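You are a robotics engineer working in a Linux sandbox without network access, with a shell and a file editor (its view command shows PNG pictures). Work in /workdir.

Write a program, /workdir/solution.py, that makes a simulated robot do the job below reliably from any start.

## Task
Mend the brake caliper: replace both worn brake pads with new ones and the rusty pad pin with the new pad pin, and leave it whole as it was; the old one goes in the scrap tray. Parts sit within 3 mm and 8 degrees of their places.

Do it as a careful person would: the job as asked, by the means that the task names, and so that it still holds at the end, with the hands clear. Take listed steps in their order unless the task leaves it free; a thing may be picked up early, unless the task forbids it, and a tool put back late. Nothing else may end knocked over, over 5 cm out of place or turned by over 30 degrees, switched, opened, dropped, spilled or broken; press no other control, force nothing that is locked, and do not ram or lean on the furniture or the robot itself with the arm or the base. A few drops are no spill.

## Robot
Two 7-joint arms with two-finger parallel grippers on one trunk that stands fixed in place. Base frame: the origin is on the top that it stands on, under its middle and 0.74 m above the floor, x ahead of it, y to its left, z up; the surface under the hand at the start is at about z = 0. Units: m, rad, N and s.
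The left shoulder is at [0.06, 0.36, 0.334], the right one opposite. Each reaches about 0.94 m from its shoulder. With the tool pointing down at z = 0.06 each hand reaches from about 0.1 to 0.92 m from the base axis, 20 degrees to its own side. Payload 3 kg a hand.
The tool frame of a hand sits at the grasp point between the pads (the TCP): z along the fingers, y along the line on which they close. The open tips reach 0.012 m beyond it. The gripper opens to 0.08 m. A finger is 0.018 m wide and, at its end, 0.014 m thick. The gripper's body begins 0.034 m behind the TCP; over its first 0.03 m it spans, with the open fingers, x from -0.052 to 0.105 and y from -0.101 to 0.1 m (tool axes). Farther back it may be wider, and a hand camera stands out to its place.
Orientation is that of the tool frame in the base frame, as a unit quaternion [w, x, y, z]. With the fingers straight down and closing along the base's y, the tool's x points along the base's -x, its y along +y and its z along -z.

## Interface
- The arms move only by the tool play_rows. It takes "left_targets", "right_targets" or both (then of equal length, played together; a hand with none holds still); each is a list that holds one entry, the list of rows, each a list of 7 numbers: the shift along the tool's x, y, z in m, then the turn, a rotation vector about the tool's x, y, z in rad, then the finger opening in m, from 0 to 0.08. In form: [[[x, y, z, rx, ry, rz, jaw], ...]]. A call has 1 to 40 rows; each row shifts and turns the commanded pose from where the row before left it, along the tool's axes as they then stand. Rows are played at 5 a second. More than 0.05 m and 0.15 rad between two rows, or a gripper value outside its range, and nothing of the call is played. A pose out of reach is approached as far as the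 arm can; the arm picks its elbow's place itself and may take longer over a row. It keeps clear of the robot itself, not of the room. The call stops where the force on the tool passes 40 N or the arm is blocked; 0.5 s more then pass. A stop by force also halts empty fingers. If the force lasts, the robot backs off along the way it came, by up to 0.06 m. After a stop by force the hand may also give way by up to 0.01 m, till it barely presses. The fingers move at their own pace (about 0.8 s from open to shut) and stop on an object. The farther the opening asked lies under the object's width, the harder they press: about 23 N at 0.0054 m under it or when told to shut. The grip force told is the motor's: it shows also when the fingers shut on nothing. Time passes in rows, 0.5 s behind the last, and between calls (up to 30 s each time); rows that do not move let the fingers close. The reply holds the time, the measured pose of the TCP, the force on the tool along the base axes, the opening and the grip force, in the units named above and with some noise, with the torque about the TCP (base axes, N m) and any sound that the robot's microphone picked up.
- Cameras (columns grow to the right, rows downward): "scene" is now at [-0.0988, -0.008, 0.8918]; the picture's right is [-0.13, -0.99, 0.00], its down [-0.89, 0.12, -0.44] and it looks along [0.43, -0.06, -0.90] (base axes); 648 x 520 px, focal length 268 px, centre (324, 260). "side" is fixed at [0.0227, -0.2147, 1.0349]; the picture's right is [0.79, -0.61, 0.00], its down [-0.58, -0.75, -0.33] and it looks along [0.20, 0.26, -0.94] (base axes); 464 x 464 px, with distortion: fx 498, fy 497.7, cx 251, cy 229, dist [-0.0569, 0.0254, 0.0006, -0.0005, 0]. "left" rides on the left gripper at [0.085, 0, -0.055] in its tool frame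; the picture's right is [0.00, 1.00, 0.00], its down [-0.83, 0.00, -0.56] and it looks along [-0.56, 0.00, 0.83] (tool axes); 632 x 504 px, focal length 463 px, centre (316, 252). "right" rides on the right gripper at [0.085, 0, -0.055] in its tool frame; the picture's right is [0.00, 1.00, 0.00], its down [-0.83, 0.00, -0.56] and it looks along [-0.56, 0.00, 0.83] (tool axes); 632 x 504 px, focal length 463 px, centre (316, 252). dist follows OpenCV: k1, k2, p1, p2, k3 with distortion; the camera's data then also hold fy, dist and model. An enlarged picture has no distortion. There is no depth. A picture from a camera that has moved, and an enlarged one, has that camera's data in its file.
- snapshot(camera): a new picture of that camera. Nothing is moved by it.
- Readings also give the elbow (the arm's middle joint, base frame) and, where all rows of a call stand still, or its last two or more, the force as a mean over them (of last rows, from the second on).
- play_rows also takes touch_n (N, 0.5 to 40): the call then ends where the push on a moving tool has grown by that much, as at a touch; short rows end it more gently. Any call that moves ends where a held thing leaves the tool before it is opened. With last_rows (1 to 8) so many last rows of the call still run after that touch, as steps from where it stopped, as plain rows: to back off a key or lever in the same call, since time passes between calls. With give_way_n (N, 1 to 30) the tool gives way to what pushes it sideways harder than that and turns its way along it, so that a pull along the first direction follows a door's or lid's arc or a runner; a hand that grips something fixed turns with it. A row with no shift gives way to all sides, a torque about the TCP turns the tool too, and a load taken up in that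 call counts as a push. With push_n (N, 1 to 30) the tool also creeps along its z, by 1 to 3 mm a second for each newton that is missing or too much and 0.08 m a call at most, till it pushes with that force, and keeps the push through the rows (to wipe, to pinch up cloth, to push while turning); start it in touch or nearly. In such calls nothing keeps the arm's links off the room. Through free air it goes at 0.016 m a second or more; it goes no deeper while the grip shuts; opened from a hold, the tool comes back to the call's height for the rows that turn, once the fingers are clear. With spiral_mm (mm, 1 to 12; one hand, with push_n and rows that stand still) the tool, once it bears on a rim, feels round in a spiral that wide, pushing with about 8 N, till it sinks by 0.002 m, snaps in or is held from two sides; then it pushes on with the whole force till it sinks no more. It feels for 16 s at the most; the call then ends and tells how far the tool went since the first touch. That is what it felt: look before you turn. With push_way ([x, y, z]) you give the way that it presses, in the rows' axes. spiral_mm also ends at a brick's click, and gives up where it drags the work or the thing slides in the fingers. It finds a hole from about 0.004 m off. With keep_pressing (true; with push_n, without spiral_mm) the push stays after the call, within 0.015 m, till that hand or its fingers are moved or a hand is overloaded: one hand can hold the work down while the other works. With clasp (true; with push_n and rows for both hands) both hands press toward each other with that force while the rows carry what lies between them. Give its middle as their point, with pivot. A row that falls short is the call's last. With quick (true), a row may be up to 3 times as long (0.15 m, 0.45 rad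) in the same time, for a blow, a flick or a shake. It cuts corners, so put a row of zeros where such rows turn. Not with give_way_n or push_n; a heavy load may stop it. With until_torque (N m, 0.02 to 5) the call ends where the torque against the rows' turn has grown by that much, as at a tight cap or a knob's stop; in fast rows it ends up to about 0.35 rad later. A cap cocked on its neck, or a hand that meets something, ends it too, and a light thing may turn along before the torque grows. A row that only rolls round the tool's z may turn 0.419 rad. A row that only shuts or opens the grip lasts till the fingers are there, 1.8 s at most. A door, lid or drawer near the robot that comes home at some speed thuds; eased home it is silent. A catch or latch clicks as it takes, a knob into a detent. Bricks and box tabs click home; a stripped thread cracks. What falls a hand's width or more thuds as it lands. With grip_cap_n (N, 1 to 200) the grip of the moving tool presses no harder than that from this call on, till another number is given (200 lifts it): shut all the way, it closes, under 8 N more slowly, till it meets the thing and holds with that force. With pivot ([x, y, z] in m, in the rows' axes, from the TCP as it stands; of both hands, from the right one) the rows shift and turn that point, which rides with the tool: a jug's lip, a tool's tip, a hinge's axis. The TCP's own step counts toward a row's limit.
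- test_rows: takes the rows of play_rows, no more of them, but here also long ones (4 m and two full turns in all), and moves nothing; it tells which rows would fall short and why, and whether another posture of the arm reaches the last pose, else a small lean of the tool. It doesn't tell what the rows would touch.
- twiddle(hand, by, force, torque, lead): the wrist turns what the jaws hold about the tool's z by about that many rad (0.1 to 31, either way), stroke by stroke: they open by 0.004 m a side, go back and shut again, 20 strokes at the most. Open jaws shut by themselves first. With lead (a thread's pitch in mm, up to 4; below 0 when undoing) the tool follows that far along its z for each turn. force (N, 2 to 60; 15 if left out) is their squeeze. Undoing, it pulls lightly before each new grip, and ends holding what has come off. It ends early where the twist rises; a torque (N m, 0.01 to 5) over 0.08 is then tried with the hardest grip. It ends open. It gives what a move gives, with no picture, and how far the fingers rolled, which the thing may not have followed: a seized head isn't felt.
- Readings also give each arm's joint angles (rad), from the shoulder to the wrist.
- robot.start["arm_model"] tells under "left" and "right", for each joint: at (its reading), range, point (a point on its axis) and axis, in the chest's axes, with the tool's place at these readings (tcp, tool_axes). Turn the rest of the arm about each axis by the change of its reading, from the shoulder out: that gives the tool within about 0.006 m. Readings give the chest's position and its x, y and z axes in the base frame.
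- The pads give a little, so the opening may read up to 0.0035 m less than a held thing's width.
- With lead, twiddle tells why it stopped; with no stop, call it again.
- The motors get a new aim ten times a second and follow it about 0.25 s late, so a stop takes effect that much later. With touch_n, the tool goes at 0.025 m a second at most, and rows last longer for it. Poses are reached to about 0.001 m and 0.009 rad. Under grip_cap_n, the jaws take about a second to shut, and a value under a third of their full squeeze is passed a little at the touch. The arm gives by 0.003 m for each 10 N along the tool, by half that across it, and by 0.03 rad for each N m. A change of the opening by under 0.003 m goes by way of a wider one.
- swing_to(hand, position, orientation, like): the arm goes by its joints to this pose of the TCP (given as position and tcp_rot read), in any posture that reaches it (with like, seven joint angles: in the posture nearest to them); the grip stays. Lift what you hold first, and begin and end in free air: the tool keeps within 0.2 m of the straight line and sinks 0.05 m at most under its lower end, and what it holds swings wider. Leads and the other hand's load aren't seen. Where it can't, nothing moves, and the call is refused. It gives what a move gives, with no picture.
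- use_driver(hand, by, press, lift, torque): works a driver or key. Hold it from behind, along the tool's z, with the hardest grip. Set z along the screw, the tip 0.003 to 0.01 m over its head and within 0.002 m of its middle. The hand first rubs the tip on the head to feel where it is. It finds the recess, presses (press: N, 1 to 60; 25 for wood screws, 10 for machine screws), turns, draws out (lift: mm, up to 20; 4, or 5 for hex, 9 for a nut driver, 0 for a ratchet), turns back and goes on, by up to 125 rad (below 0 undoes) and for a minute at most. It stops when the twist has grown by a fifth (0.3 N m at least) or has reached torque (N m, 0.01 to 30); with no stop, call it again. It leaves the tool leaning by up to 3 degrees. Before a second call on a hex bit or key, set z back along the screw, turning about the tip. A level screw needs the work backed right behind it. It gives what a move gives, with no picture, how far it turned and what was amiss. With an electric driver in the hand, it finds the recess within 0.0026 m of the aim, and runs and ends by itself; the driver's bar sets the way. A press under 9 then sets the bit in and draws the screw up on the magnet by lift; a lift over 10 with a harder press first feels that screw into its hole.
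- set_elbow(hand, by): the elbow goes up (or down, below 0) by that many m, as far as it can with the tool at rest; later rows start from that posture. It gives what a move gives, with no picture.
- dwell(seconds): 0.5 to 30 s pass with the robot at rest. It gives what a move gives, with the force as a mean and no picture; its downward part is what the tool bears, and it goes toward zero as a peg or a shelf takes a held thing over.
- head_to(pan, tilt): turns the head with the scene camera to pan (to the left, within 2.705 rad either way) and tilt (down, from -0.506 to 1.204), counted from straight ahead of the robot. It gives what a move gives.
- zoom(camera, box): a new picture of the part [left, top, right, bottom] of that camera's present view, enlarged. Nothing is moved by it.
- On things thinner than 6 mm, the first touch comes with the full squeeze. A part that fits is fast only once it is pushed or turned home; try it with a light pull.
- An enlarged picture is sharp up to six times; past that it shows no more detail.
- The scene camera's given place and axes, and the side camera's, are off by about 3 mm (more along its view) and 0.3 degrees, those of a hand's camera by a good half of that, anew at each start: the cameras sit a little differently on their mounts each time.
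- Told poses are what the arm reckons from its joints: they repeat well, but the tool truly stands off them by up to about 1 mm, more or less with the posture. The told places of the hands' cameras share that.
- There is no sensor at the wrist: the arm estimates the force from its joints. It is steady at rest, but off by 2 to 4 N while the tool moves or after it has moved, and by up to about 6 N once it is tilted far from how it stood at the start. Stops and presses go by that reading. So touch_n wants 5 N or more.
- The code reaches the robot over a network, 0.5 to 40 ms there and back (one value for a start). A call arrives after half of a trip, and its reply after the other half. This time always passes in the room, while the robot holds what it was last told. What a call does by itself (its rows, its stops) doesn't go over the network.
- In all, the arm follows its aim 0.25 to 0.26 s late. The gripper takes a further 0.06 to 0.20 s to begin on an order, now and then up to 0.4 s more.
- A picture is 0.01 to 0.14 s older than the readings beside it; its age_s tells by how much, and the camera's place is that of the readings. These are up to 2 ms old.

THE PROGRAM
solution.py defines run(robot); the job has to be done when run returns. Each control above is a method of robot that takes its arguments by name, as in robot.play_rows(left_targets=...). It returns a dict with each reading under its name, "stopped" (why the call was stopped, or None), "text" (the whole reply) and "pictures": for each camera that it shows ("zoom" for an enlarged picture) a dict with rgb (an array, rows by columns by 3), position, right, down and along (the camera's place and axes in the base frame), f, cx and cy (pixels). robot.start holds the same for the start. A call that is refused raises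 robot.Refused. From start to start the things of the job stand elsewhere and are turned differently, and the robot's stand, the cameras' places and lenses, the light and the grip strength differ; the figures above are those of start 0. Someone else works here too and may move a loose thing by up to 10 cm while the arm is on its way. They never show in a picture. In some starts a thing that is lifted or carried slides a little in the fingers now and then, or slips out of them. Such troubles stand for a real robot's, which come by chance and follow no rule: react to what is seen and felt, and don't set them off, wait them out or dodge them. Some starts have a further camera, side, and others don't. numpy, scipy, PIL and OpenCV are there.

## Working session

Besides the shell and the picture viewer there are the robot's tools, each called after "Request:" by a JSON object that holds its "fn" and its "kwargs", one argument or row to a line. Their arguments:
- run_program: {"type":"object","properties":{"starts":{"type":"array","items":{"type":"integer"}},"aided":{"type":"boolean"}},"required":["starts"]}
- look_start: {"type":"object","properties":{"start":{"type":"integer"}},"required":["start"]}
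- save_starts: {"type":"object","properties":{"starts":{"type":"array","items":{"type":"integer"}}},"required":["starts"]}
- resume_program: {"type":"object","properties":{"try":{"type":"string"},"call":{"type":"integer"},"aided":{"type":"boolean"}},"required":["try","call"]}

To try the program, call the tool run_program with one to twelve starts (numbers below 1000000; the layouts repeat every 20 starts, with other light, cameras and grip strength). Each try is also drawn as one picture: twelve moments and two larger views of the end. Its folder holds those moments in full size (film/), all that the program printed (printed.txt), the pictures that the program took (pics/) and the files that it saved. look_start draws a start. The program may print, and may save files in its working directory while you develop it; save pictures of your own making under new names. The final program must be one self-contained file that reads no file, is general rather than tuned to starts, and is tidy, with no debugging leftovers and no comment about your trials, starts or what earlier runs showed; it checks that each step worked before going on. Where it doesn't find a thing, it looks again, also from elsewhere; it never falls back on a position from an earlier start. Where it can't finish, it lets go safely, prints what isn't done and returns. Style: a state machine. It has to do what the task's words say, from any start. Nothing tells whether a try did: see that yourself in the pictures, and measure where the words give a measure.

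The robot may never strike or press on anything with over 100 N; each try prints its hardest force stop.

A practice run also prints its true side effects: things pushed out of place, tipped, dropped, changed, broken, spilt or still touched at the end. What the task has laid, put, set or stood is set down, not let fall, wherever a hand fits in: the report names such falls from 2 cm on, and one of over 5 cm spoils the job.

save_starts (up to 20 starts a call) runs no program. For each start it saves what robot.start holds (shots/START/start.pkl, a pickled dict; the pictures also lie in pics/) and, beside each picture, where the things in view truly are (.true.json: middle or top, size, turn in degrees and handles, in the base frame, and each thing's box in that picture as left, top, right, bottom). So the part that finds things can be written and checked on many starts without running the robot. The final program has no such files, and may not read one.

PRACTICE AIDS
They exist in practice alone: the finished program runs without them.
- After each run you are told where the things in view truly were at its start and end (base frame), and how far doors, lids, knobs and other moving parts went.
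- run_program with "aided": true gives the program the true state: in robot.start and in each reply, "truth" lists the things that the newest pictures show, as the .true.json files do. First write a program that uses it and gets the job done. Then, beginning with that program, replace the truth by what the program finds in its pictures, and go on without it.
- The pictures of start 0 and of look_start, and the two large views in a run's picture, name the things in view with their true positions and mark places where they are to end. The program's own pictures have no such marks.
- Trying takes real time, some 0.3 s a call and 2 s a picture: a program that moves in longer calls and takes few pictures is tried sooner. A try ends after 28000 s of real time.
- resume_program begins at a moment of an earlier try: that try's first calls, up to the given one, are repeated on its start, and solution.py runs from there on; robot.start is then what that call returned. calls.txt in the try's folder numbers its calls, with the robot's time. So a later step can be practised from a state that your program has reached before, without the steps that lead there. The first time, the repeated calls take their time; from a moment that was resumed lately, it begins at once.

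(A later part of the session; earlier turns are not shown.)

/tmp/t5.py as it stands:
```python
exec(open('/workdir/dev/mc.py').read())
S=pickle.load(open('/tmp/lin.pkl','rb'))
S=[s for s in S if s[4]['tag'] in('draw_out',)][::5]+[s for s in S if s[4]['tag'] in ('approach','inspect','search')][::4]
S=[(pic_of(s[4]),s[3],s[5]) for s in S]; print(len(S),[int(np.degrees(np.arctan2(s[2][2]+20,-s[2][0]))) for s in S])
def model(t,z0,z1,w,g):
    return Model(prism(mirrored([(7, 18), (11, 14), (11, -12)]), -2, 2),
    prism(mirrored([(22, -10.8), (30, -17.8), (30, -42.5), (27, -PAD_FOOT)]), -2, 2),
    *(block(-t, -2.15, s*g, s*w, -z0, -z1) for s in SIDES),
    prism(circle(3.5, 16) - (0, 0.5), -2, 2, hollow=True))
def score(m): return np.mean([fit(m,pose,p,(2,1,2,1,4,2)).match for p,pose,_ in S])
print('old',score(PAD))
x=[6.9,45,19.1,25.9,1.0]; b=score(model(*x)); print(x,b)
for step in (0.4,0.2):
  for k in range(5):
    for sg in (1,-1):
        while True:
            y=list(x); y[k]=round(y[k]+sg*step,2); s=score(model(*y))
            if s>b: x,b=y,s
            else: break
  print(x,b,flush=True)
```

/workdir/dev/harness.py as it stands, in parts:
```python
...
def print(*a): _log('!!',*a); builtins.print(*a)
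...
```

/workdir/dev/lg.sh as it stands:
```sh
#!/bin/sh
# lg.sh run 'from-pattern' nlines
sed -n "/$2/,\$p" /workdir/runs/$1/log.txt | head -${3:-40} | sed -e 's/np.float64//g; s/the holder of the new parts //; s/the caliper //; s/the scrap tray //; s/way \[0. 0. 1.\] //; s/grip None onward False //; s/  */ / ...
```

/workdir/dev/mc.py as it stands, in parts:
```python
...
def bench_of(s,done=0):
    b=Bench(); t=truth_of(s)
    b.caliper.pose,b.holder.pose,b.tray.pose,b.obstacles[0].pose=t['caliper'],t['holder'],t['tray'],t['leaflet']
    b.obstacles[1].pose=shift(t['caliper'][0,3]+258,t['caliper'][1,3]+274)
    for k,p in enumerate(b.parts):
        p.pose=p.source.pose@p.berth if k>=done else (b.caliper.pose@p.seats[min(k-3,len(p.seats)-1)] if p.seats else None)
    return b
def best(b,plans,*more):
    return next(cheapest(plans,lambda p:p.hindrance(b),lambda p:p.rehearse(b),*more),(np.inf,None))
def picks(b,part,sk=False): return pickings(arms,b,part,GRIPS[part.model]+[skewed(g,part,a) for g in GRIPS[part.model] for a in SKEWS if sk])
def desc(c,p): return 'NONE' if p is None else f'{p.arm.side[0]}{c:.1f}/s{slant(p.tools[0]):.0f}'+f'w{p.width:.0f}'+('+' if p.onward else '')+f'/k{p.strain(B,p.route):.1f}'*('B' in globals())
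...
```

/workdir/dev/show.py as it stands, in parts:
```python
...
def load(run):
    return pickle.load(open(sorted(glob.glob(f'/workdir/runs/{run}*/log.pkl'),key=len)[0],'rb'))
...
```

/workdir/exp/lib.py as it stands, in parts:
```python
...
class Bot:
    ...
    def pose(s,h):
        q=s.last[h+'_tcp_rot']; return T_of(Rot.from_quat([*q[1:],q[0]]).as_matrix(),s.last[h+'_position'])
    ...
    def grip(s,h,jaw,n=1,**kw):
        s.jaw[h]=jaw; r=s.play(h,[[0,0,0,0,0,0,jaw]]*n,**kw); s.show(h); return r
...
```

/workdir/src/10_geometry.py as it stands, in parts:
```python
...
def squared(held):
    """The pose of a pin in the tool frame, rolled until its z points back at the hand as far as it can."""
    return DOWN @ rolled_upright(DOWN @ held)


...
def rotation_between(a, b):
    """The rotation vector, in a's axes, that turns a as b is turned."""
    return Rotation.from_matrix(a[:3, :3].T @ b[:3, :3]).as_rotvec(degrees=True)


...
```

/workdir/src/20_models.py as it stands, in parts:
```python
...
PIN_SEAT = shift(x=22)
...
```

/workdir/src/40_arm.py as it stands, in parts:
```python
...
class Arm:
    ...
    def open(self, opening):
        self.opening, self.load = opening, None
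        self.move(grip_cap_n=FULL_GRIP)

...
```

```bash
cd /workdir && dev/lg.sh 034_start15 'FIT_PAD the first new' 150 190
```

```text
[295s call 218] FIT_PAD the first new pad
 plan left cost 6.2+1.2 at [234. 6.1 188.9] head -104 slant 61 roll -157 strain 0.0 route 0.3 step 0 tests 1
 confirm CALIPER False w 0.41 m 0.55 v 0.28 pic [56] d [1.4 -0.1 -1. -0. 0. 0.2] at [234.3 8.1 181. ]
 see_load [-0.2 -0.1 -14.8 -91.7 0.5 154.5] PAD True w 0.65 m 0.65 v 0.97 pic [57] d [0.1 -0.1 -0.1 0.1 0.2 0.6] at [237.8 18.1 256.7]
 l 314.9 {'touch_n': 14.0} p [233.6 5.9 188.4] F [1.9 -1.5 2. ] gap 21.4 36.0 []
 l 315.8 G p [233.6 5.9 188.3] F [1.4 -1.8 -0.1] gap 34.3 0.1 []
 plan left cost 3.1+0.0 at [275. 32.8 306.1] head -150 slant 30 roll 109 strain 0.3 route 0.3 step 0 tests 1 cpu 0.5
 hunt_fixture CALIPER True w 0.49 m 0.49 v 1.00 pic [59] d [0. 0. 0.2 -0. -0. -0.1] at [234.6 9.8 182.3] cpu 0.9
 confirm the first new pad PAD True w 0.52 m 0.52 v 1.00 pic [60] d [-0.5 0. 0.4 0.2 0.2 -0.2] at [236.9 18.5 183.3]
[330s call 239] APPROACH the second new pad
 plan left cost 4.0+3.0 at [214.7 -105.3 73.6] head 83 slant 30 roll 29 strain 0.1 route 0.3 step 0 grip (22.0, (0.0), True) onward True tests 1 cpu 2.7
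 confirm HOLDER True w 0.58 m 0.61 v 0.73 pic [61] d [-0.8 -0.1 0.4 0. -0. 0.1] at [187.3 -122.2 0.9]
 confirm the second new pad PAD True w 0.59 m 0.60 v 0.87 pic [62] d [0.1 0. -0.1 0.1 -0.3 -0.1] at [214.9 -103.1 58.3]
[346s call 247] GRASP the second new pad
 l 350.6 {'touch_n': 12.0} p [215.1 -105.4 76.9] F [0.6 -2.1 0.6] gap 33.8 0.1 []
 l 351.9 {'touch_n': 12.0} p [214.8 -104.9 73.4] F [0.2 -1.4 1.2] gap 33.8 0.0 []
 l 353.0 G p [214.8 -104.9 73.3] F [-0.5 -1.7 1.2] gap 21.6 36.3 []
[353s call 251] DRAW_OUT the second new pad
 l 355.8 {'touch_n': 30.0} p [214.5 -103.9 112.5] F [0.1 -2.6 0.2] gap 21.6 35.7 []
 see_load [-6.3 0. -14. 47.1 -0.4 173.6] PAD True w 0.61 m 0.63 v 0.88 pic [63] d [0.3 0.1 -0.3 -0.1 -0. 0. ] at [214. -103.2 284.2]
[359s call 256] SET_ASIDE the second new pad
 no plan; tests 0
!! FIT_PAD, the second new pad: no hand has room for it
[359s call 256] DRAW_OUT the second new pad
 l 360.8 {'touch_n': 30.0} p [213.8 -104.6 299.5] F [0.4 -1.5 -0.9] gap 21.6 36.2 []
 see_load [-6.4 0. -14. 47.1 -0.5 173.6] PAD True w 0.61 m 0.62 v 0.88 pic [64] d [0. -0. -0.1 -0.1 0. 0. ] at [214. -103.2 284.1]
[362s call 260] FIT_PAD the second new pad
 plan left cost 2.0+0.0 at [231.6 -0.8 197.7] head 75 slant 30 roll 19 strain 0.0 route 0.3 step 0 tests 1
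 confirm CALIPER True w 0.47 m 0.49 v 0.76 pic [65] d [-0.4 0.3 -0.3 -0. 0. 0.1] at [235. 10.1 182. ]
 see_load [-6.4 0. -14. 47. -0.5 173.6] PAD True w 0.58 m 0.60 v 0.87 pic [66] d [-0. -0. -0. -0. 0. -0.1] at [232.4 0.6 257.3]
 l 373.5 {'touch_n': 14.0} p [232.5 -0.9 197.1] F [0.6 -0.3 4.7] gap 21.6 36.1 []
 l 374.9 G p [232.5 -0.9 197.1] F [0.9 -1.2 0.3] gap 33.6 0.1 []
 plan left cost 2.2+0.0 at [235. -36.4 306.1] head 90 slant 30 roll 27 strain 0.0 route 0.3 step 0 tests 1
 hunt_fixture CALIPER True w 0.45 m 0.45 v 1.00 pic [68] d [-0. -0.1 0.2 -0. 0. -0. ] at [235.2 10. 182.3] cpu 1.0
 confirm the second new pad PAD True w 0.45 m 0.45 v 0.91 pic [69] d [-0.4 0.6 0.4 -0. 0. -0.1] at [233.4 1.1 183.2]
[381s call 279] APPROACH the new pin
 plan left cost 2.0+0.0 at [146. -146.3 34.6] head 83 slant 15 roll 33 strain 0.2 route 0.3 step 0 grip (12.0, 0, True) onward True tests 1 cpu 1.0
 confirm HOLDER True w 0.71 m 0.71 v 0.96 pic [70] d [0.1 0.2 0. -0. 0. -0.2] at [187.4 -122.2 0.9]
 confirm the new pin PIN True w 0.68 m 0.68 v 1.00 pic [71] d [0.2 0.1 -0.9 0. -0.1 0.1] at [147.6 -134.6 26.6]
[388s call 285] GRASP the new pin
 l 392.3 {'touch_n': 12.0} p [146. -146.5 38.3] F [0.8 -1.4 0.6] gap 24.2 0.0 []
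 l 393.6 {'touch_n': 12.0} p [146. -146.3 33.8] F [0.8 -2. 0.6] gap 24.2 0.1 []
 l 394.7 G p [146. -146.3 33.8] F [0.8 -2. 0.4] gap 10.8 36.0 []
[395s call 289] DRAW_OUT the new pin
 l 397.6 {'touch_n': 30.0} p [145.8 -145.7 73.4] F [0.2 -2. -0.2] gap 10.8 36.2 []
 see_load [9.6 -0. -9.8 23.3 -0. 178.4] PIN True w 0.68 m 0.70 v 0.85 pic [72] d [-0.2 -0.1 0.4 0. 0.5 -0. ] at [148.3 -133.5 292.8]
[401s call 294] FIT_PIN the new pin
 plan left cost 1.0+0.0 at [226. -24.1 189.3] head 75 slant 15 roll 15 strain 0.0 route 0.3 step 0 tests 1
 confirm CALIPER True w 0.51 m 0.53 v 0.83 pic [73] d [-0.4 -0.3 0.1 0. 0. 0.1] at [235.1 10.4 182.3]
 see_load [9.5 -0. -9.9 23.2 0. 178.4] PIN True w 0.71 m 0.73 v 0.84 pic [74] d [0.1 0. -0.1 0. 0.3 -0. ] at [214. -68.8 182.5]
 l 413.3 {'touch_n': 10} p [214.1 -68. 189.7] F [0. -2.2 0.3] gap 10.8 35.3 ['TOUCH']
!! FIT_PIN, the new pin: its tip missed the bore
[413s call 307] DRAW_OUT the new pin
 l 414.9 {'touch_n': 30.0} p [211.7 -77.8 189.5] F [-0.8 -0.8 0.1] gap 10.8 35.8 []
 see_load [9.4 -0. -9.9 23.2 0. 178.4] PIN True w 0.67 m 0.69 v 0.85 pic [75] d [0.1 -0. -0. 0. 0. -0. ] at [214.1 -66.8 293. ]
[417s call 312] FIT_PIN the new pin
 plan left cost 1.5+0.0 at [203.3 -44.7 316.7] head 60 slant 19 roll 4 strain 0.0 route 0.3 step 0 tests 1
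 hunt_fixture CALIPER True w 0.42 m 0.42 v 0.92 pic [77] d [-0. -0. 0.3 0. -0. -0.1] at [235.1 10.5 182.3] cpu 1.0
 plan left cost 1.0+0.0 at [226. -23.4 189.5] head 75 slant 15 roll 15 strain 0.0 route 0.3 step 0 tests 1
 confirm CALIPER True w 0.50 m 0.51 v 0.84 pic [78] d [0.1 -0.1 -0.2 0. 0. 0.1] at [235. 10.4 182. ]
 see_load [9.4 -0. -10. 23.2 0. 178.4] PIN True w 0.70 m 0.71 v 0.84 pic [79] d [0. 0. -0. 0. 0.2 0. ] at [213.6 -68.5 179.9]
 l 433.9 {'touch_n': 10} p [215.8 -61.5 187.2] F [0.2 -1.3 0.1] gap 10.8 35.9 []
 l 436.4 {'touch_n': 15} p [220.9 -41.8 188.2] F [-1.9 -11.3 -1.3] gap 10.8 35.7 []
 l 438.5 {'touch_n': 15} p [223.2 -33.4 188.6] F [-2.5 -8.8 0.8] gap 10.8 35.5 []
 l 441.8 {'touch_n': 26.0} p [226.2 -22.4 188.5] F [-5.6 -19.6 -1.8] gap 10.8 36.0 ['heard: snap']
 l 443.6 G p [226.2 -22.5 188.5] F [-1. -1.8 1.3] gap 23.8 0.1 []
 plan left cost 2.3+0.0 at [235.1 -36.1 306.1] head 90 slant 30 roll 27 strain 0.0 route 0.3 step 0 tests 1 cpu 0.2
 hunt_fixture CALIPER True w 0.44 m 0.44 v 1.00 pic [81] d [0. -0. 0.2 0. -0. -0.1] at [234.6 10.1 182.2] cpu 0.9
 confirm the new pin PIN True w 0.65 m 0.73 v 0.51 pic [82] d [-0.4 0. -0.7 0. 1.3 0.2] at [228.9 -11.3 180.4]
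[450s call 344] INSPECT the new pin
 plan left cost 2.0+0.0 at [234.7 -36.4 306.1] head 90 slant 30 roll 27 strain 0.0 route 0.3 step 0 tests 1
 hunt_fixture CALIPER True w 0.43 m 0.43 v 1.00 pic [84] d [-0. -0.1 0.3 0. -0. -0.1] at [234.8 10.3 182.4] cpu 0.9
 confirm the first new pad PAD True w 0.47 m 0.50 v 0.66 pic [85] d [0. -0. 0.3 -0.1 -0.2 0. ] at [237.2 19. 183.6]
 confirm the second new pad PAD True w 0.52 m 0.55 v 0.71 pic [86] d [0. 0.1 0.4 -0. 0.1 -0. ] at [233.1 1.4 183.7]
 confirm the new pin PIN True w 0.65 m 0.74 v 0.50 pic [87] d [0. -0. -0.3 0. 0.6 -0.1] at [229.1 -11.1 180.3]
 plan left cost 1.8+0.0 at [203.3 171.4 309.9] head 90 slant 26 roll 19 strain 0.0 route 0.3 step 0 tests 1
 hunt_fixture TRAY True w 0.67 m 0.67 v 1.00 pic [89] d [-0. -0.1 0.6 -0. 0. 0. ] at [207. 195.3 0.2] cpu 0.4
 confirm the rusty pin PIN True w 0.68 m 0.68 v 0.96 pic [90] d [-0.2 -0. -2.2 0. -0.1 -0. ] at [204. 227.2 7.7]
 confirm the first worn pad PAD True w 0.69 m 0.69 v 1.00 pic [91] d [0.5 -0.1 -0. -0. -1.1 -1.2] at [262.5 201.8 11.5]
 confirm the second worn pad PAD True w 0.54 m 0.56 v 0.77 pic [92] d [3.2 -0.4 0.2 0.1 -2.9 -0.8] at [185.5 182.2 2.3]
[458s call 362] LEAVE the new pin
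 swing left -1.92 off [0.2 0. -0.3 0. 0.1 -0. -0. ] None
!! Done: the new pads and the new pin are in the caliper, the old ones in the scrap tray.
```

```bash
cd /workdir && grep -c "missed the bore" runs/0[23]*/printed.txt | grep -v ":0"; for r in runs/03[014]_*; do echo $r $(grep -A30 "FIT_PIN the new pin" $r/log.txt | grep -E "confirm the caliper|confirm the new pin" | head -2 | sed -e 's/.* at//; s/cpu.*//') $(grep "'touch_n': 1[05]}" $r/log.txt | sed -e 's/.*F//; s/gap.*//' | head -3); done; dev/lg.sh 034_start16 'SET_ASIDE the first new' 70 170
```

```text
runs/030_start11/printed.txt:3
runs/034_start15/printed.txt:1
runs/030_start10 [285. -39.1 181.8] [279.3 -61.3 180.6] [-1.8 -1.8 -3. ] [-4.5 -7.7 -2.5] [-3.7 -8.4 -1. ]
runs/030_start11 [285.2 60.6 181.7] [279.6 38.2 180.2] [-0.6 0.8 0.8] [-2. -7.4 2.3] [-2.3 -8.6 3.8]
runs/030_start12 [119.1 -30. 5. ] [ 348.4 -206.6 5.7] [1.3 0.3 1. ] [ 0.5 -7.5 0.4] [-0.3 -9. -1.9]
runs/030_start13 [285.3 -39.5 181.9] [279.6 -61.1 180.9] [-2.1 1.5 -1.4] [-3.3 -6.4 -1.9] [-4.8 -6.4 -1.8]
runs/031_start14 [313.9 -30.3 4.3] [235.3 110.6 181.7] [-1.1 -0.8 -0.1] [-6.5 -9.3 2.2] [-7.2 -7.9 -1.3]
runs/031_start15 [235.2 10.5 181.9] [229. -11.6 180.5] [ 1. -2.1 -0.6] [ -2.2 -11.8 -1.7] [-2.4 -9.7 -1.1]
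runs/031_start16 [285.1 -39.5 181.8] [279.3 -61.3 180.5] [-0.6 -3. -3.5] [ -0.6 -12.1 -1.6] [ -2.1 -13.8 -2.8]
runs/031_start17 [235.3 10.3 181.9] [229.4 -12.3 180.6] [-0.1 -3. -1.4] [ -1.5 -11.3 -3.4] [ -0.4 -12.4 -3.2]
runs/031_start18
runs/031_start19 [285.3 60.2 182.4] [279.5 38.6 181.5] [ 0.2 -2.4 -0.2] [ -1.7 -12.3 -0.7] [ -3.8 -10.8 -0.7]
runs/034_start15 [235.1 10.4 182.3] [235. 10.4 182. ] [ 0. -2.2 0.3] [ 0.2 -1.3 0.1] [ -1.9 -11.3 -1.3]
runs/034_start16 [285.5 -39.4 181.8] [279.5 -61.4 180.6] [-0.7 -2.3 -1.3] [ -1.4 -12.1 -3.3] [ -1.5 -11.9 -1.9]
[182s call 153] SET_ASIDE the first new pad
 plan right cost 9.4+0.0 at [349.9 -329.9 21.4] head -0 slant 20 roll 132 strain 0.1 route 0.3 step 0 tests 1 cpu 5.6
 see_load [2.2 -0.1 -14.9 0. -0.2 -0.2] PAD True w 0.60 m 0.60 v 0.96 pic [40] d [-0. 0. 0. 0.2 -0.1 -0.1] at [313.3 -329.4 78. ]
 r 198.1 {'touch_n': 12.0} p [316.3 -329.6 62.8] F [0. -0.5 0.3] gap 21.5 42.9 []
 r 199.4 {'touch_n': 12.0} p [316.2 -329.9 58.9] F [0.3 0.2 1.2] gap 21.5 43.1 []
 r 200.6 {'grip_cap_n': 6.0} p [316.2 -329.9 58.7] F [0.3 0.3 0.9] gap 22.0 5.6 []
 r 204.9 G p [350. -329.5 22.6] F [0.1 0.9 1. ] gap 33.9 0.0 []
[208s call 165] SEARCH the first new pad
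 plan right cost 2.5+0.0 at [341.9 -173.5 310.9] head -60 slant 26 roll 21 strain 0.0 route 0.3 step 0 tests 1
 hunt_fixture HOLDER True w 0.63 m 0.63 v 1.00 pic [42] d [0. 0.1 -0.1 0. -0. -0. ] at [353.4 -193.5 0.6] cpu 0.6
 plan right cost 3.0+0.0 at [189.4 164.6 308.2] head 32 slant 29 roll 66 strain 0.0 route 0.3 step 0 tests 1 cpu 0.2
 hunt_fixture TRAY True w 0.73 m 0.73 v 1.00 pic [44] d [0. -0.1 0.3 -0. -0. -0. ] at [236.6 163.1 -0.3] cpu 0.4
 plan right cost 2.7+0.0 at [327.8 -376. 387. ] head 90 slant 30 roll -111 strain 0.0 route 0.3 step 0 tests 1
 hunt_part the first new pad True
 plan right cost 2.4+0.0 at [413.2 -374.5 320.9] head 81 slant 34 roll -119 strain 0.0 route 0.3 step 0 tests 1
 find_part the first new pad true [[328, -329, 5], [378, -168, 44]] PAD True w 0.59 m 0.59 v 1.00 pic [53] d [0.6 0.3 0.5 -0.1 0.7 0. ] at [342.5 -328.1 1.6] cpu 3.9
[236s call 195] APPROACH the first new pad
 plan right cost 9.6+4.7 at [349.8 -328.1 14.8] head -180 slant 30 roll -47 strain 0.0 route 0.3 step 0 grip (22.0, (2.125), True) onward True tests 1 cpu 0.8
 confirm the first new pad PAD True w 0.70 m 0.70 v 1.00 pic [54] d [-0.5 -1. -0.9 0.1 2.5 0.4] at [341.6 -329.1 2.2]
[244s call 200] GRASP the first new pad
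 r 248.0 {'touch_n': 12.0} p [349.4 -328.8 18.7] F [0.7 0.1 0.5] gap 34.2 0.0 []
 r 249.3 {'touch_n': 12.0} p [349. -328.6 14.7] F [1.1 0.5 0.6] gap 34.2 0.1 []
 r 250.4 G p [349.2 -328.4 14.8] F [0.2 1.4 4. ] gap 21.2 43.2 []
[250s call 204] DRAW_OUT the first new pad
 r 253.2 {'touch_n': 30.0} p [348.4 -329.1 54. ] F [1.7 1.8 -4.4] gap 21.2 43.4 []
 see_load [0.3 0. -14.8 91.9 -0. -154. ] PAD True w 0.67 m 0.67 v 0.95 pic [55] d [-0.3 0.7 -0.3 -0.7 1.3 0.8] at [340.3 -328.6 288.1]
[257s call 209] FIT_PAD the first new pad
 plan right cost 5.5+1.5 at [285.8 -37.5 188.8] head 74 slant 62 roll 146 strain 0.0 route 0.3 step 0 tests 1
 confirm CALIPER False w 0.47 m 0.68 v 0.23 pic [56] d [-2. 0.2 -0.9 0. -0.1 -0. ] at [285.5 -38.9 180.5]
 see_load [0.2 0. -15. 91.9 0.1 -154.4] PAD True w 0.71 m 0.72 v 0.95 pic [57] d [0.2 0. -0. 0.1 -0.1 -0.5] at [282.7 -50.3 256.7]
 r 274.8 {'touch_n': 14.0} p [285.4 -37.2 188.8] F [-0.5 2.4 2.1] gap 21.2 43.0 []
 r 275.9 G p [285.4 -37.2 187.6] F [0. 2.7 -0.7] gap 34.2 0.1 []
 plan right cost 3.3+0.0 at [323.6 -65.7 307. ] head 150 slant 30 roll -103 strain 0.0 route 0.3 step 0 tests 1 cpu 0.2
 hunt_fixture CALIPER True w 0.49 m 0.49 v 1.00 pic [59] d [0. -0. 0.3 -0. -0. 0. ] at [284.7 -39.7 182.2] cpu 1.0
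 confirm the first new pad PAD True w 0.46 m 0.46 v 1.00 pic [60] d [0. -0.6 0.4 -0.8 -0.5 -0.4] at [281.7 -48.7 183.1]
[290s call 229] APPROACH the second new pad
 plan right cost 2.6+0.0 at [378.1 -168.7 73.6] head -89 slant 0 roll 15 strain 0.0 route 0.3 step 0 grip (22.0, (0.0), True) onward True tests 1 cpu 0.3
 confirm HOLDER True w 0.66 m 0.70 v 0.64 pic [61] d [0.3 0.1 -0.4 -0. -0. -0. ] at [353.5 -193.8 0.2]
 confirm the second new pad PAD True w 0.70 m 0.73 v 0.79 pic [62] d [0.1 0. 0.3 0. 0.7 0.1] at [378.3 -171.1 58. ]
[298s call 235] GRASP the second new pad
 r 302.1 {'touch_n': 12.0} p [378.9 -168.6 77.1] F [0.6 2.7 1.5] gap 34.5 0.1 []
 r 303.4 {'touch_n': 12.0} p [378.7 -168.9 73. ] F [0.5 2.1 1.9] gap 34.5 0.1 []
 r 304.5 G p [378.8 -168.9 73.1] F [0.8 2.2 1.8] gap 21.5 43.1 []
[304s call 239] DRAW_OUT the second new pad
 r 307.3 {'touch_n': 30.0} p [378.1 -168.3 113.3] F [1.2 0.6 -1.7] gap 21.5 42.7 []
 see_load [2.3 -0.1 -15.5 -0.3 -0. 0.1] PAD True w 0.64 m 0.64 v 0.96 pic [63] d [-0.1 0.4 -0.4 -0.2 -0.2 0.1] at [378.3 -171.2 283.9]
[311s call 244] SET_ASIDE the second new pad
 plan right cost 8.8+0.0 at [420.2 -350.1 22. ] head -90 slant 20 roll 90 strain 0.0 route 0.3 step 0 tests 1 cpu 4.8
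 see_load [2.1 -0.1 -15.6 -0.3 -0.1 -0.1] PAD True w 0.68 m 0.69 v 0.96 pic [64] d [-0.2 0. -0.1 0. -0.1 -0.2] at [419.5 -312.3 77.9]
 r 324.8 {'touch_n': 12.0} p [420.2 -315.8 62.9] F [-0.6 0.7 -1.2] gap 21.5 42.8 []
 r 326.1 {'touch_n': 12.0} p [420.3 -315.8 59.3] F [-0.1 1.4 -1.1] gap 21.5 43.2 []
 r 327.3 {'grip_cap_n': 6.0} p [420.3 -315.7 59.1] F [0.3 1.3 -1.1] gap 22.0 6.3 []
 r 331.1 G p [420. -349.4 22.6] F [0.1 0.8 2. ] gap 33.9 0.1 []
[334s call 256] SEARCH the second new pad
 plan right cost 2.3+0.0 at [365.1 -168.7 310.5] head -89 slant 26 roll -0 strain 0.0 route 0.3 step 0 tests 1
 hunt_fixture HOLDER True w 0.73 m 0.73 v 1.00 pic [66] d [0. 0.1 -0.1 0. -0. -0. ] at [353.8 -193.2 0.8] cpu 0.5
 plan right cost 2.9+0.0 at [272.4 206.3 306.4] head -153 slant 32 roll -82 strain 0.0 route 0.3 step 0 tests 1
 hunt_fixture TRAY True w 0.73 m 0.73 v 1.00 pic [68] d [0. -0.1 0.3 -0. -0. -0. ] at [236.3 163.3 -0.6] cpu 0.4
 plan right cost 2.1+0.0 at [461. -308.9 387. ] head -150 slant 30 roll -26 strain 0.0 route 0.3 step 0 tests 1 cpu 0.2
 hunt_part the second new pad True
 plan right cost 1.0+0.0 at [364.6 -348.2 335.7] head -151 slant 13 roll -23 strain 0.0 route 0.3 step 0 tests 1
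 find_part the second new pad true [[283, -47, 168], [420, -326, 5]] PAD True w 0.63 m 0.63 v 1.00 pic [77] d [1.6 0.1 -0.3 0.2 -0.4 0.7] at [419.7 -340.2 0.4] cpu 3.6
[355s call 285] APPROACH the second new pad
 plan right cost 13.8+3.3 at [419.1 -351.4 15. ] head 90 slant 45 roll -69 strain 0.0 route 0.3 step 0 grip (22.0, (2.125), True) onward True tests 1 cpu 2.9
 confirm the second new pad PAD True w 0.66 m 0.66 v 1.00 pic [78] d [1.6 1. 0.2 -0.1 4.1 -0.3] at [420.1 -340.5 0.5]
[366s call 290] GRASP the second new pad
 r 369.9 {'touch_n': 12.0} p [420.4 -351.9 18.6] F [0.3 -0.4 1.2] gap 33.9 0.1 []
 r 371.2 {'touch_n': 12.0} p [420.4 -351.7 14.8] F [0.2 -0.1 1.6] gap 33.9 0.0 []
 r 372.1 G p [420.4 -351.9 14.9] F [-0.6 -0.5 -0.2] gap 20.9 43.1 []
[372s call 294] DRAW_OUT the second new pad
```

```bash
cd /workdir && dev/lg.sh 030_start11 'FIT_PIN the new' 120 170 | grep -vE "hunt_fixture|^ plan .* slant 3" | tail -62
```

```text
 find_part the new pin true [[270, -89, 5]] PIN True w 0.59 m 0.59 v 1.00 pic [155] d [1. -1.2 -1.1 1. -0.2 0. ] at [255. -87.9 2.7] cpu 2.7
[461s call 397] APPROACH the new pin
 plan right cost 5.1+3.2 at [243.8 -87.5 12.8] head -2 slant 5 roll 90 strain 0.0 route 0.3 step 0 grip (12.0, 2, True) onward True tests 1 cpu 1.8
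 confirm the new pin PIN True w 0.70 m 0.70 v 1.00 pic [156] d [0.6 0.4 2.2 1.3 -0.8 0. ] at [254.5 -88.2 5. ]
[472s call 402] GRASP the new pin
 r 476.3 {'touch_n': 12.0} p [242.5 -87.5 16.5] F [-0.3 2.2 2. ] gap 24.4 0.0 []
 r 477.4 G p [242.5 -87.4 16.6] F [-0.5 2. 1.6] gap 10.4 44.4 []
[477s call 405] DRAW_OUT the new pin
 r 480.3 {'touch_n': 30.0} p [242.4 -87.4 56.7] F [-1.1 1.1 1. ] gap 10.4 43.7 []
 see_load [13.6 0. -9.2 1.7 -0. -179.8] PIN True w 0.72 m 0.73 v 0.87 pic [157] d [-0.7 -0.5 -0.6 0. 0.9 0.4] at [255.2 -88.6 288.9]
[484s call 410] FIT_PIN the new pin
 plan right cost 1.3+0.0 at [272.5 25.1 191.4] head 74 slant 20 roll 125 strain 0.0 route 0.3 step 0 tests 1
 confirm CALIPER True w 0.44 m 0.47 v 0.65 pic [158] d [-0.6 -0.2 -0.9 -0. 0. 0.2] at [285.2 60.6 181.7]
 see_load [13.6 -0. -9.1 1.7 -0. -179.9] PIN True w 0.76 m 0.78 v 0.87 pic [159] d [-0. 0. 0.1 0. 0. -0.1] at [264.1 -19.6 181.4]
 r 497.9 {'touch_n': 10} p [262.1 -12.8 190.2] F [-0.6 0.8 0.8] gap 10.4 44.0 []
 r 500.4 {'touch_n': 15} p [267.7 7.4 189.7] F [-2. -7.4 2.3] gap 10.4 44.0 []
 r 502.6 {'touch_n': 15} p [269.8 15. 189.5] F [-2.3 -8.6 3.8] gap 10.4 43.9 []
 r 505.9 {'touch_n': 26.0} p [273.1 26.7 189.6] F [-6.2 -14.8 5.9] gap 10.4 44.4 ['heard: snap']
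 r 507.3 G p [274.3 26.6 191.1] F [2. -0.5 5.7] gap 23.7 0.1 []
 confirm the new pin PIN True w 0.66 m 0.74 v 0.52 pic [162] d [-0.4 -0.2 -1.3 0. 2.5 0.7] at [279.6 38.2 180.2]
[514s call 436] INSPECT the new pin
 confirm the first new pad PAD True w 0.59 m 0.59 v 0.96 pic [165] d [0.1 0.1 0.4 -0.1 -0.7 0.1] at [282.5 50.4 183.8]
 confirm the second new pad PAD True w 0.46 m 0.47 v 0.85 pic [166] d [-0. 0. 0.3 0. 0.1 0. ] at [287.7 68.6 183.6]
 confirm the new pin PIN True w 0.66 m 0.73 v 0.55 pic [167] d [0.2 0. -0.5 0. 2.2 0. ] at [279.6 38.1 179.6]
 plan right cost 2.2+0.0 at [157.6 178.1 308.9] head 62 slant 29 roll 99 strain 0.7 route 0.4 step 0 tests 1 cpu 0.3
 confirm the rusty pin PIN True w 0.71 m 0.71 v 1.00 pic [170] d [0.1 -0. -0.5 -0.1 -0.1 0. ] at [176.8 217.4 8.5]
 confirm the first worn pad PAD True w 0.69 m 0.69 v 1.00 pic [171] d [-0.6 0. -0.1 -0. -0.6 0.2] at [159.2 173.7 8. ]
 confirm the second worn pad PAD True w 0.54 m 0.54 v 0.98 pic [172] d [-1.8 0.1 -0.1 -0.1 -1.3 -0.2] at [229.3 222.1 7.2]
[525s call 454] APPROACH the new pin
 plan left cost 0.3+0.2 at [264.2 -19.1 186.4] head 75 slant 4 roll 5 strain 0.0 route 0.3 step 0 grip (12.0, 0, True) onward True tests 1 cpu 1.0
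 confirm CALIPER True w 0.47 m 0.48 v 0.84 pic [173] d [-1.1 -0.5 -0.9 -0. 0.1 0.4] at [285.1 61. 181.5]
[550s call 462] GRASP the new pin
 l 554.0 {'touch_n': 12.0} p [276.4 28.4 185.9] F [0.8 -1.1 0.4] gap 23.7 0.1 []
 l 555.2 G p [276.5 28.4 185.9] F [0.9 -0.3 0.9] gap 10.4 43.4 []
[555s call 465] DRAW_OUT the new pin
 l 558.8 {'touch_n': 30.0} p [262.6 -26.6 185.1] F [-0.9 -1.3 -0.3] gap 10.4 44.0 ['heard: pop']
 see_load [10.4 -0. -5.9 5.1 -0. 179.7] PIN True w 0.70 m 0.72 v 0.84 pic [174] d [0.4 -0.3 2.1 -0. -3.3 -0.2] at [265.2 -15.4 295. ]
[561s call 470] FIT_PIN the new pin
 confirm CALIPER True w 0.49 m 0.50 v 0.85 pic [175] d [0.1 0.1 0.2 -0. 0.1 0.1] at [285.2 60.9 181.8]
 see_load [10.3 -0. -5.9 5.2 -0. 179.8] PIN True w 0.73 m 0.75 v 0.84 pic [176] d [0.4 0. -0.3 0. -0.8 0.1] at [263.4 -19.4 179.4]
 l 573.8 {'touch_n': 10} p [266.5 -10.4 185.4] F [0.4 -1.1 2.6] gap 10.4 44.6 []
 l 576.3 {'touch_n': 15} p [271.6 9.2 186. ] F [-0.8 -8.5 -0.7] gap 10.4 43.8 []
 l 578.5 {'touch_n': 15} p [273.6 16.8 186.1] F [-0.7 -8.7 -1.9] gap 10.4 43.9 []
 l 581.8 {'touch_n': 26.0} p [276.7 28.5 186.2] F [-4.8 -13.9 -1. ] gap 10.4 43.7 ['heard: snap']
 l 583.1 G p [276.7 28.5 186.1] F [-0.9 0. -0.4] gap 24.4 0.0 []
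 confirm the new pin PIN True w 0.65 m 0.73 v 0.54 pic [179] d [-0.6 0.1 -1.5 0.1 3.3 0.2] at [279.6 39.2 179.6]
[589s call 496] INSPECT the new pin
 confirm the first new pad PAD True w 0.59 m 0.59 v 0.96 pic [182] d [0.1 -0. -0. 0. 0.2 -0. ] at [282.2 51.2 183.4]
 confirm the second new pad PAD True w 0.49 m 0.50 v 0.83 pic [183] d [-0.1 -0. 0.3 -0.2 -0.1 -0.2] at [287.4 69.3 183.5]
 confirm the new pin PIN True w 0.63 m 0.70 v 0.56 pic [184] d [0.1 0. -0.3 0.1 1.1 0. ] at [279.5 38.9 179.3]
 plan left cost 1.8+0.0 at [180. 171.6 312.4] head 91 slant 27 roll 25 strain 0.0 route 0.3 step 0 tests 1
 confirm the rusty pin PIN True w 0.70 m 0.70 v 1.00 pic [187] d [-0.1 -0.1 0.1 -0. 0.2 0. ] at [176.3 217.8 8. ]
 confirm the first worn pad PAD True w 0.70 m 0.70 v 0.99 pic [188] d [-0.5 -0.1 0.1 0. -0.6 0.1] at [158.8 174. 6.9]
 confirm the second worn pad PAD True w 0.52 m 0.52 v 0.98 pic [189] d [0.1 0.1 0.1 0. 0.4 -0.1] at [228.8 222.8 6.5]
[598s call 514] APPROACH the new pin
 plan left cost 0.3+0.2 at [264.2 -18.3 186.1] head 75 slant 4 roll 5 strain 0.0 route 0.3 step 0 grip (12.0, 0, True) onward True tests 1 cpu 1.0
 confirm CALIPER True w 0.49 m 0.50 v 0.85 pic [190] d [-0.3 0.1 -0.6 -0. 0.1 0.1] at [285.2 60.9 181.5]
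[604s call 519] GRASP the new pin
 l 607.7 {'touch_n': 12.0} p [277.6 28.2 185.4] F [-1.4 -1.3 1.1] gap 23.7 0.0 []
 l 608.6 G p [277.2 28.3 185.3] F [-3. -0.5 0.1] gap 10.4 44.1 []
[609s call 522] DRAW_OUT the new pin
 l 612.3 {'touch_n': 30.0} p [263.6 -26.1 185.6] F [-1. -0.5 1.7] gap 10.4 44.3 ['heard: pop']
```

```bash
cd /workdir && cat dev/t5.py; cat > dev/roll.py <<'E'
exec(open('/workdir/dev/mc.py').read())
for s in range(20):
    b=bench_of(s,5); part=b.parts[5]
    c,p=best(b,picks(b,part))
    r=rotation_between(np.eye(4),p.grip.pose@squared(inv(p.grip.pose)))
    print(s,desc(c,p),'grip roll',r.round(),'seat roll',p.onward and rotation_between(PIN_SEAT,p.onward.seat).round(),flush=True)
E
python3 dev/roll.py; grep -h "see_load" runs/034*/log.txt | sed -e 's/.*\] P/P/; s/pic.*//' | sort -k5 -n | head
```

```text
exec(open('/workdir/dev/mc.py').read())
for s in map(int,sys.argv[1:]):
    out=[]; t=time.time()
    for k in range(6):
        B=b=bench_of(s,k); out.append(desc(*best(b,picks(b,b.parts[k]))))
    print(s,*out,f'{time.time()-t:.0f}s',flush=True)
PAD -> True w 0.56 m 0.56 v 0.99 
PAD -> True w 0.57 m 0.57 v 0.97 
PAD -> True w 0.57 m 0.57 v 0.97 
PAD -> True w 0.58 m 0.60 v 0.87 
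PAD -> True w 0.59 m 0.59 v 0.97 
PAD -> True w 0.59 m 0.59 v 1.00 
PAD -> True w 0.60 m 0.60 v 0.96 
PAD -> True w 0.61 m 0.62 v 0.88 
PAD -> True w 0.61 m 0.63 v 0.88 
PAD -> True w 0.62 m 0.62 v 0.95 Traceback (most recent call last):
  File "/workdir/dev/roll.py", line 6, in <module>
    print(s,desc(c,p),'grip roll',r.round(),'seat roll',p.onward and rotation_between(PIN_SEAT,p.onward.seat).round(),flush=True)
            ~~~~^^^^^
  File "<string>", line 15, in desc
NameError: name 'B' is not defined. Did you mean: 'b'?
```

```bash
cd /workdir && sed -i 's/    b=bench_of/    B=b=bench_of/' dev/roll.py && python3 dev/roll.py; python3 - <<'E'
import json,glob
for s in (0,1,2,3):
    for f in glob.glob(f'/workdir/shots/{s}/pics/*scene.true.json'):
        d=json.load(open(f)); d=d if isinstance(d,list) else d.get('things',d)
        for t in d:
            if 'pin' in t['name']: print(s,{k:v for k,v in t.items() if k!='box'})
E
```

```text
0 l11.3/s15w12+/k1.1 grip roll [-15.  -0.   0.] seat roll [0. 0. 0.]
1 l11.1/s15w12+/k3.1 grip roll [-15.  -0.   0.] seat roll [0. 0. 0.]
2 l3.2/s0w12+/k1.6 grip roll [ 0. -0.  0.] seat roll [0. 0. 0.]
3 l4.5/s15w12+/k0.9 grip roll [ 0.  0. -0.] seat roll [0. 0. 0.]
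4 l2.7/s0w12+/k1.1 grip roll [ 0. -0.  0.] seat roll [0. 0. 0.]
5 l3.0/s0w12+/k1.4 grip roll [ 0. -0.  0.] seat roll [0. 0. 0.]
6 l5.2/s0w12+/k1.8 grip roll [ 0. -0.  0.] seat roll [0. 0. 0.]
7 l6.0/s0w12+/k0.9 grip roll [ 0. -0.  0.] seat roll [0. 0. 0.]
8 l5.2/s15w12+/k0.2 grip roll [ 0.  0. -0.] seat roll [0. 0. 0.]
9 l2.1/s0w12+/k0.5 grip roll [ 0. -0.  0.] seat roll [0. 0. 0.]
10 l2.3/s0w12+/k0.7 grip roll [ 0. -0.  0.] seat roll [0. 0. 0.]
11 l40.6/s30w63/k0.1 grip roll [-30.  -0.   0.] seat roll None
12 l2.4/s0w12+/k0.8 grip roll [ 0. -0.  0.] seat roll [0. 0. 0.]
13 l3.5/s0w12+/k1.8 grip roll [ 0. -0.  0.] seat roll [0. 0. 0.]
14 l39.1/s15w63/k1.6 grip roll [-15.  -0.   0.] seat roll None
15 l3.8/s15w12+/k0.2 grip roll [ 0.  0. -0.] seat roll [0. 0. 0.]
16 l3.6/s15w12+/k0.0 grip roll [ 0.  0. -0.] seat roll [0. 0. 0.]
17 l3.9/s15w12+/k0.3 grip roll [ 0.  0. -0.] seat roll [0. 0. 0.]
18 l1.6/s0w12+/k0.0 grip roll [ 0. -0.  0.] seat roll [0. 0. 0.]
19 l3.6/s15w12+/k0.0 grip roll [ 0.  0. -0.] seat roll [0. 0. 0.]
0 {'name': 'new pad pin', 'centre': [0.162, -0.223, 0.027], 'size': [0.012, 0.012, 0.063], 'yaw': 57.0, 'tilt': 90, 'foot_top_z': [0.021, 0.033]}
0 {'name': 'rusty pad pin', 'centre': [0.233, -0.046, 0.181], 'size': [0.012, 0.012, 0.063], 'yaw': -105.0, 'tilt': 90, 'foot_top_z': [0.175, 0.187]}
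1 {'name': 'new pad pin', 'centre': [0.118, -0.199, 0.027], 'size': [0.012, 0.012, 0.063], 'yaw': 54.0, 'tilt': 90, 'foot_top_z': [0.021, 0.033]}
1 {'name': 'rusty pad pin', 'centre': [0.283, -0.096, 0.181], 'size': [0.012, 0.012, 0.063], 'yaw': -105.0, 'tilt': 90, 'foot_top_z': [0.175, 0.187]}
2 {'name': 'new pad pin', 'centre': [0.21, -0.14, 0.027], 'size': [0.012, 0.012, 0.063], 'yaw': 15.0, 'tilt': 90, 'foot_top_z': [0.021, 0.033]}
2 {'name': 'rusty pad pin', 'centre': [0.283, 0.004, 0.181], 'size': [0.012, 0.012, 0.063], 'yaw': -105.0, 'tilt': 90, 'foot_top_z': [0.175, 0.187]}
3 {'name': 'new pad pin', 'centre': [0.136, -0.075, 0.027], 'size': [0.012, 0.012, 0.063], 'yaw': 25.0, 'tilt': 90, 'foot_top_z': [0.021, 0.033]}
3 {'name': 'rusty pad pin', 'centre': [0.233, 0.054, 0.181], 'size': [0.012, 0.012, 0.063], 'yaw': -105.0, 'tilt': 90, 'foot_top_z': [0.175, 0.187]}
```

```bash
cd /workdir && cat src/30_vision.py; awk 'length>120{print FILENAME": "FNR": "length}' src/*.py; cat > dev/unused.py <<'E'
import ast,re,glob
src=''.join(open(f).read() for f in sorted(glob.glob('/workdir/src/*.py')))
t=ast.parse(src); names=set()
for n in ast.walk(t):
    if isinstance(n,(ast.FunctionDef,ast.ClassDef)): names.add(n.name)
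    if isinstance(n,ast.Name) and isinstance(n.ctx,ast.Store): names.add(n.id)
    if isinstance(n,ast.Attribute) and isinstance(n.ctx,ast.Store): names.add(n.attr)
    if isinstance(n,ast.alias): names.add(n.asname or n.name)
    if isinstance(n,ast.arg): names.add(n.arg)
used={n.id for n in ast.walk(t) if isinstance(n,ast.Name) and isinstance(n.ctx,ast.Load)}|{n.attr for n in ast.walk(t) if isinstance(n,ast.Attribute) and isinstance(n.ctx,ast.Load)}
print('unused',sorted(names-used))
import builtins
print('undefined',sorted({n.id for n in ast.walk(t) if isinstance(n,ast.Name) and isinstance(n.ctx,ast.Load)}-names-set(dir(builtins))))
for f in ast.walk(t):
    if isinstance(f,ast.FunctionDef):
        st={n.id for n in ast.walk(f) if isinstance(n,ast.Name) and isinstance(n.ctx,ast.Store)}|{a.arg for a in f.args.args}
        ld={n.id for n in ast.walk(f) if isinstance(n,ast.Name) and isinstance(n.ctx,ast.Load)}
        if st-ld-{'_','self'}: print(f.name,st-ld-{'_','self'})
E
python3 dev/unused.py
```

```text
# --------------------------------------------------------------------------------------- seeing

class Picture:
    """A picture of a hand camera, with that camera's pose and the things that ride in front of it."""

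    def __init__(self, shot, pose, foreground=()):
        self.rgb, self.focal, self.pose, self.foreground = shot["rgb"], shot["f"], pose, foreground
        self.centre = np.array([shot["cx"], shot["cy"]]) - 0.5
        self.size = np.array(self.rgb.shape[1::-1])
        self.tones = cv2.GaussianBlur(16 * np.sqrt(self.rgb.astype(np.float32) + 8), (0, 0), 0.8)

    def pixels(self, points):
        seen = place(inv(self.pose), points)
        return seen[:, :2] / np.maximum(seen[:, 2:], 1.0) * self.focal + self.centre

    def shows(self, points, hiders=()):
        """Which points lie in the picture, with none of the hiders in front of them."""
        pixels = self.pixels(points)
        shown = ((pixels > 4) & (pixels < self.size - 5)).all(1)
        for hider in (*self.foreground, *hiders):
            shown[shown] = ~hider.covers(points[shown], self.pose[:3, 3])
        return shown

    def colours(self, points):
        """The mean colours around points that the picture shows."""
        return np.array([self.rgb[row - 2:row + 3, column - 2:column + 3].mean((0, 1)) + 1
                         for column, row in self.pixels(points).round().astype(int)])

    def edges_across(self, pixels, along, reach):
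        """The clearest edges within reach across lines: their offsets in pixels and their weights."""
        across = along[:, ::-1] * (1, -1)
        steps = np.arange(-reach - 2, reach + 3)

        def strip(aside):
            grid = pixels[:, None] + across[:, None] * steps[:, None] + along[:, None] * aside
            return cv2.remap(self.tones, grid.astype(np.float32), None, cv2.INTER_LINEAR,
                             borderMode=cv2.BORDER_REPLICATE)

        strips = [strip(aside) for aside in (-3, -1, 1, 3)]
        mean = sum(strips) / 4
        contrast = norm(mean[:, 2:] - mean[:, :-2], axis=2) / 2
        askew = norm(strips[3] + strips[2] - strips[1] - strips[0], axis=2)[:, 2:-2] / 8
        before, here, after = contrast[:, :-2], contrast[:, 1:-1], contrast[:, 2:]
        strength = np.where((here >= before) & (here > after), here - 1.5 * askew, 0)
        offsets = steps[2:-2] + np.clip(0.5 * (before - after) / np.minimum(before - 2 * here + after, -1e-6), -1, 1)
        best = np.argsort(-strength, axis=1)[:, :6]
        strength = np.maximum(np.take_along_axis(strength, best, 1) - 0.7, 0)
        return np.take_along_axis(offsets, best, 1), strength / (strength + 2)


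def edge_evidence(model, pose, picture, doubt, hiders):
    """For points on the model's outline: how they move across it with a nudge of the pose,
    and the offsets (mm) and weights of the picture's edges near them. Also the share that is in view."""
    eye = (inv(pose) @ picture.pose)[:3, 3]
    points, directions = model.outline(eye, model.radius / 30)
    shown = picture.shows(place(pose, points), hiders)
    if shown.sum() < 20:
        return None, 0.0
    points, directions = points[shown], directions[shown]
    pixels = picture.pixels(place(pose, points))
    along = unit(picture.pixels(place(pose, points + 0.1 * directions)) - pixels)
    scale = picture.focal / norm(eye - model.middle)
    moved = np.stack([picture.pixels(place(pose @ nudge(six), points)) - pixels for six in 0.01 * np.eye(6)], 1)
    slopes = (moved * (along[:, None, ::-1] * (1, -1))).sum(-1) / (0.01 * scale)
    reach = np.percentile(norm(slopes * doubt, axis=1), 90) * 1.2 + 1
    offsets, weights = picture.edges_across(pixels, along, max(4, int(reach * scale)))
    return (slopes, offsets / scale, weights, np.full(len(points), max(0.25, 0.8 / scale))), shown.mean()


def best_nudge(evidence, starts, stiffness, drift):
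    """Pulls the outline onto the edges from each start; gives the best nudge and how well it fits."""
    slopes, offsets, weights, grain = evidence
    products = (slopes[:, :, None] * slopes[:, None, :]).reshape(-1, 36)
    nudges = starts
    for blur in (6, 4, 3, 2, 1.5, 1, 1, 1):
        misses = (offsets - (nudges @ slopes.T)[..., None]).astype(np.float32)
        votes = weights / np.square(1 + np.square(misses / (1.5 * blur * grain[:, None]).astype(np.float32)))
        chosen = votes.argmax(-1)[..., None]
        votes, misses = (np.take_along_axis(values, chosen, -1)[..., 0] for values in (votes, misses))
        scores = votes.mean(1)
        pulls = votes * 2000 / len(slopes)
        matrices = (pulls @ products).reshape(-1, 6, 6) + np.diag(stiffness)
        forces = (pulls * misses) @ slopes - (nudges + drift) * stiffness
        nudges = nudges + np.linalg.solve(matrices, forces[..., None])[..., 0]
        nudges = nudges[np.argsort(-scores)[:max(4, 2 * len(nudges) // 3)]]
    return nudges[0], scores.max()


@dataclass
class Sighting:
    pose: np.ndarray
    match: float = 0.0          # how well the outline in view lies on edges
    in_view: float = 0.0        # the share of the outline that is in view
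    extent: int = 0             # the number of its points in view

    @property
    def merit(self):
        """Of two sightings in the same picture, the one that explains more edges is the better."""
        return (self.weight - 0.25) * self.extent

    @property
    def weight(self):
        return self.match * 1.15 * self.in_view / (self.in_view + 0.15)


def best_first(sightings):
    return sorted(sightings, key=lambda sighting: -sighting.merit)


def fit(model, pose, picture, doubt, hiders=()):
    """Lays the model over the picture, near a pose that may be off by the doubt (a nudge)."""
    doubt = np.array(doubt, float)
    chance = np.random.default_rng(0)
    drift = np.zeros(6)
    for share, count in ((1.0, 80), (0.25, 12), (0.05, 1)):
        evidence, in_view = edge_evidence(model, pose, picture, doubt * share, hiders)
        if not evidence:
            return Sighting(pose)
        starts = chance.uniform(-1, 1, (count, 6)) * doubt * share
        starts[0] = 0
        step, match = best_nudge(evidence, starts, 4 / doubt ** 2, drift)
        pose, drift = pose @ nudge(step), drift + step
    return Sighting(pose, match, in_view, len(evidence[0]))


class EdgeMap:
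    """The edges of a picture, laid on a level square of the room and sorted by their direction."""
    DIRECTIONS = 12

    def __init__(self, picture, middle, radius, cell, known=()):
        self.eye, self.middle, self.radius, self.cell = picture.pose[:3, 3], np.array(middle, float), radius, cell
        self.count = int(2 * radius / cell)
        axis = np.arange(self.count) * cell - radius
        spots = np.stack(np.meshgrid(axis, axis, [0.0]), -1).reshape(-1, 3) + self.middle
        pixels = picture.pixels(spots).reshape(self.count, self.count, 2).astype(np.float32)
        blur = 0.5 * cell * picture.focal / norm(self.eye - self.middle)
        tones = cv2.remap(cv2.GaussianBlur(picture.tones, (0, 0), blur), pixels, None, cv2.INTER_LINEAR,
                          borderMode=cv2.BORDER_REPLICATE)
        dx, dy = cv2.Sobel(tones, -1, 1, 0), cv2.Sobel(tones, -1, 0, 1)
        edges = cv2.Canny(dx.astype(np.int16), dy.astype(np.int16), 14, 28, L2gradient=True) > 0
        edges &= picture.shows(spots).reshape(edges.shape) & ~self.covered(known)
        angles = 0.5 * np.arctan2((2 * dx * dy).sum(-1), (dx * dx - dy * dy).sum(-1)) + np.pi / 2
        layers = []
        for angle in np.arange(self.DIRECTIONS) * np.pi / self.DIRECTIONS:
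            alike = edges & (np.abs(np.sin(angles - angle)) < 0.3)
            layers.append(np.exp(-np.square(np.minimum(
                cv2.distanceTransform((~alike).astype(np.uint8), cv2.DIST_L2, 3), 20) / 2)))
        clutter = cv2.GaussianBlur(np.mean(layers, axis=0), (0, 0), 5)
        self.layers = np.array(layers) - 0.7 * clutter

    def covered(self, things):
        """The cells in and next to those bodies of the things that rise over the map."""
        mask = np.zeros((self.count, self.count), np.uint8)
        for thing in things:
            for body in thing.model.bodies:
                corners = place(thing.pose, body.rings.reshape(-1, 3)) - self.eye
                if self.middle[2] < self.eye[2] + corners[:, 2].max() < self.eye[2] - 50:
                    spots = corners * (self.middle[2] - self.eye[2]) / corners[:, 2:] + self.eye - self.middle
                    cells = np.round((spots[:, :2] + self.radius) / self.cell).astype(np.int32)
                    cv2.fillConvexPoly(mask, cv2.convexHull(cells), 1)
        return cv2.dilate(mask, np.ones((5, 5))) > 0

    def scores(self, model, pose, offsets):
        """How well the outline lies on edges, with the pose shifted by each pair of offsets in y and x."""
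        points, directions = model.outline(place(inv(pose), [self.eye])[0], model.radius / 6)
        points, directions = place(pose, points) - self.eye, directions @ pose[:3, :3].T
        runs = directions[:, :2] - points[:, :2] * directions[:, 2:] / points[:, 2:]
        layer = np.round(np.arctan2(runs[:, 1], runs[:, 0]) * self.DIRECTIONS / np.pi).astype(int) % self.DIRECTIONS
        stretch = (self.middle[2] - self.eye[2]) / points[:, 2, None, None]
        spots = (points[:, :2, None] + offsets) * stretch + (self.eye - self.middle)[:2, None]
        cells = np.clip(np.round((spots + self.radius) / self.cell).astype(int), 0, self.count - 1)
        rows = (layer[:, None] * self.count + cells[:, 1]) * self.count
        return self.layers.take(rows[:, :, None] + cells[:, 0, None, :]).sum(0) / (len(points) + 8)

    def likely_poses(self, model, attitudes, count):
        """The poses that fit best anywhere on the map, of attitudes that stand at the origin."""
        offsets = np.arange(model.radius / 2 - self.radius, self.radius - model.radius / 2, 2 * self.cell)
        found = []
        for attitude in attitudes:
            pose = shift(*(self.middle - place(attitude, [model.middle])[0])[:2]) @ attitude
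            scores = self.scores(model, pose, offsets)
            rows, columns = np.nonzero((scores == cv2.dilate(scores, np.ones((7, 7)))) & (scores > 0.15))
            found += [(scores[r, c], offsets[c], offsets[r], pose) for r, c in zip(rows, columns)]
        found.sort(key=lambda entry: -entry[0])
        return distinct((shift(x, y) @ pose for _, x, y, pose in found), 6 * self.cell, count)


src/40_arm.py: 190: 121
src/70_job.py: 80: 121
src/70_job.py: 257: 123
unused ['FLOORS', '_', '__init__', '__post_init__', 'approach', 'choose', 'draw_out', 'fit_pad', 'fit_pin', 'give_up', 'grasp', 'inspect', 'leave', 'scrap', 'search', 'survey', 'take_stock']
undefined ['refusal']
```

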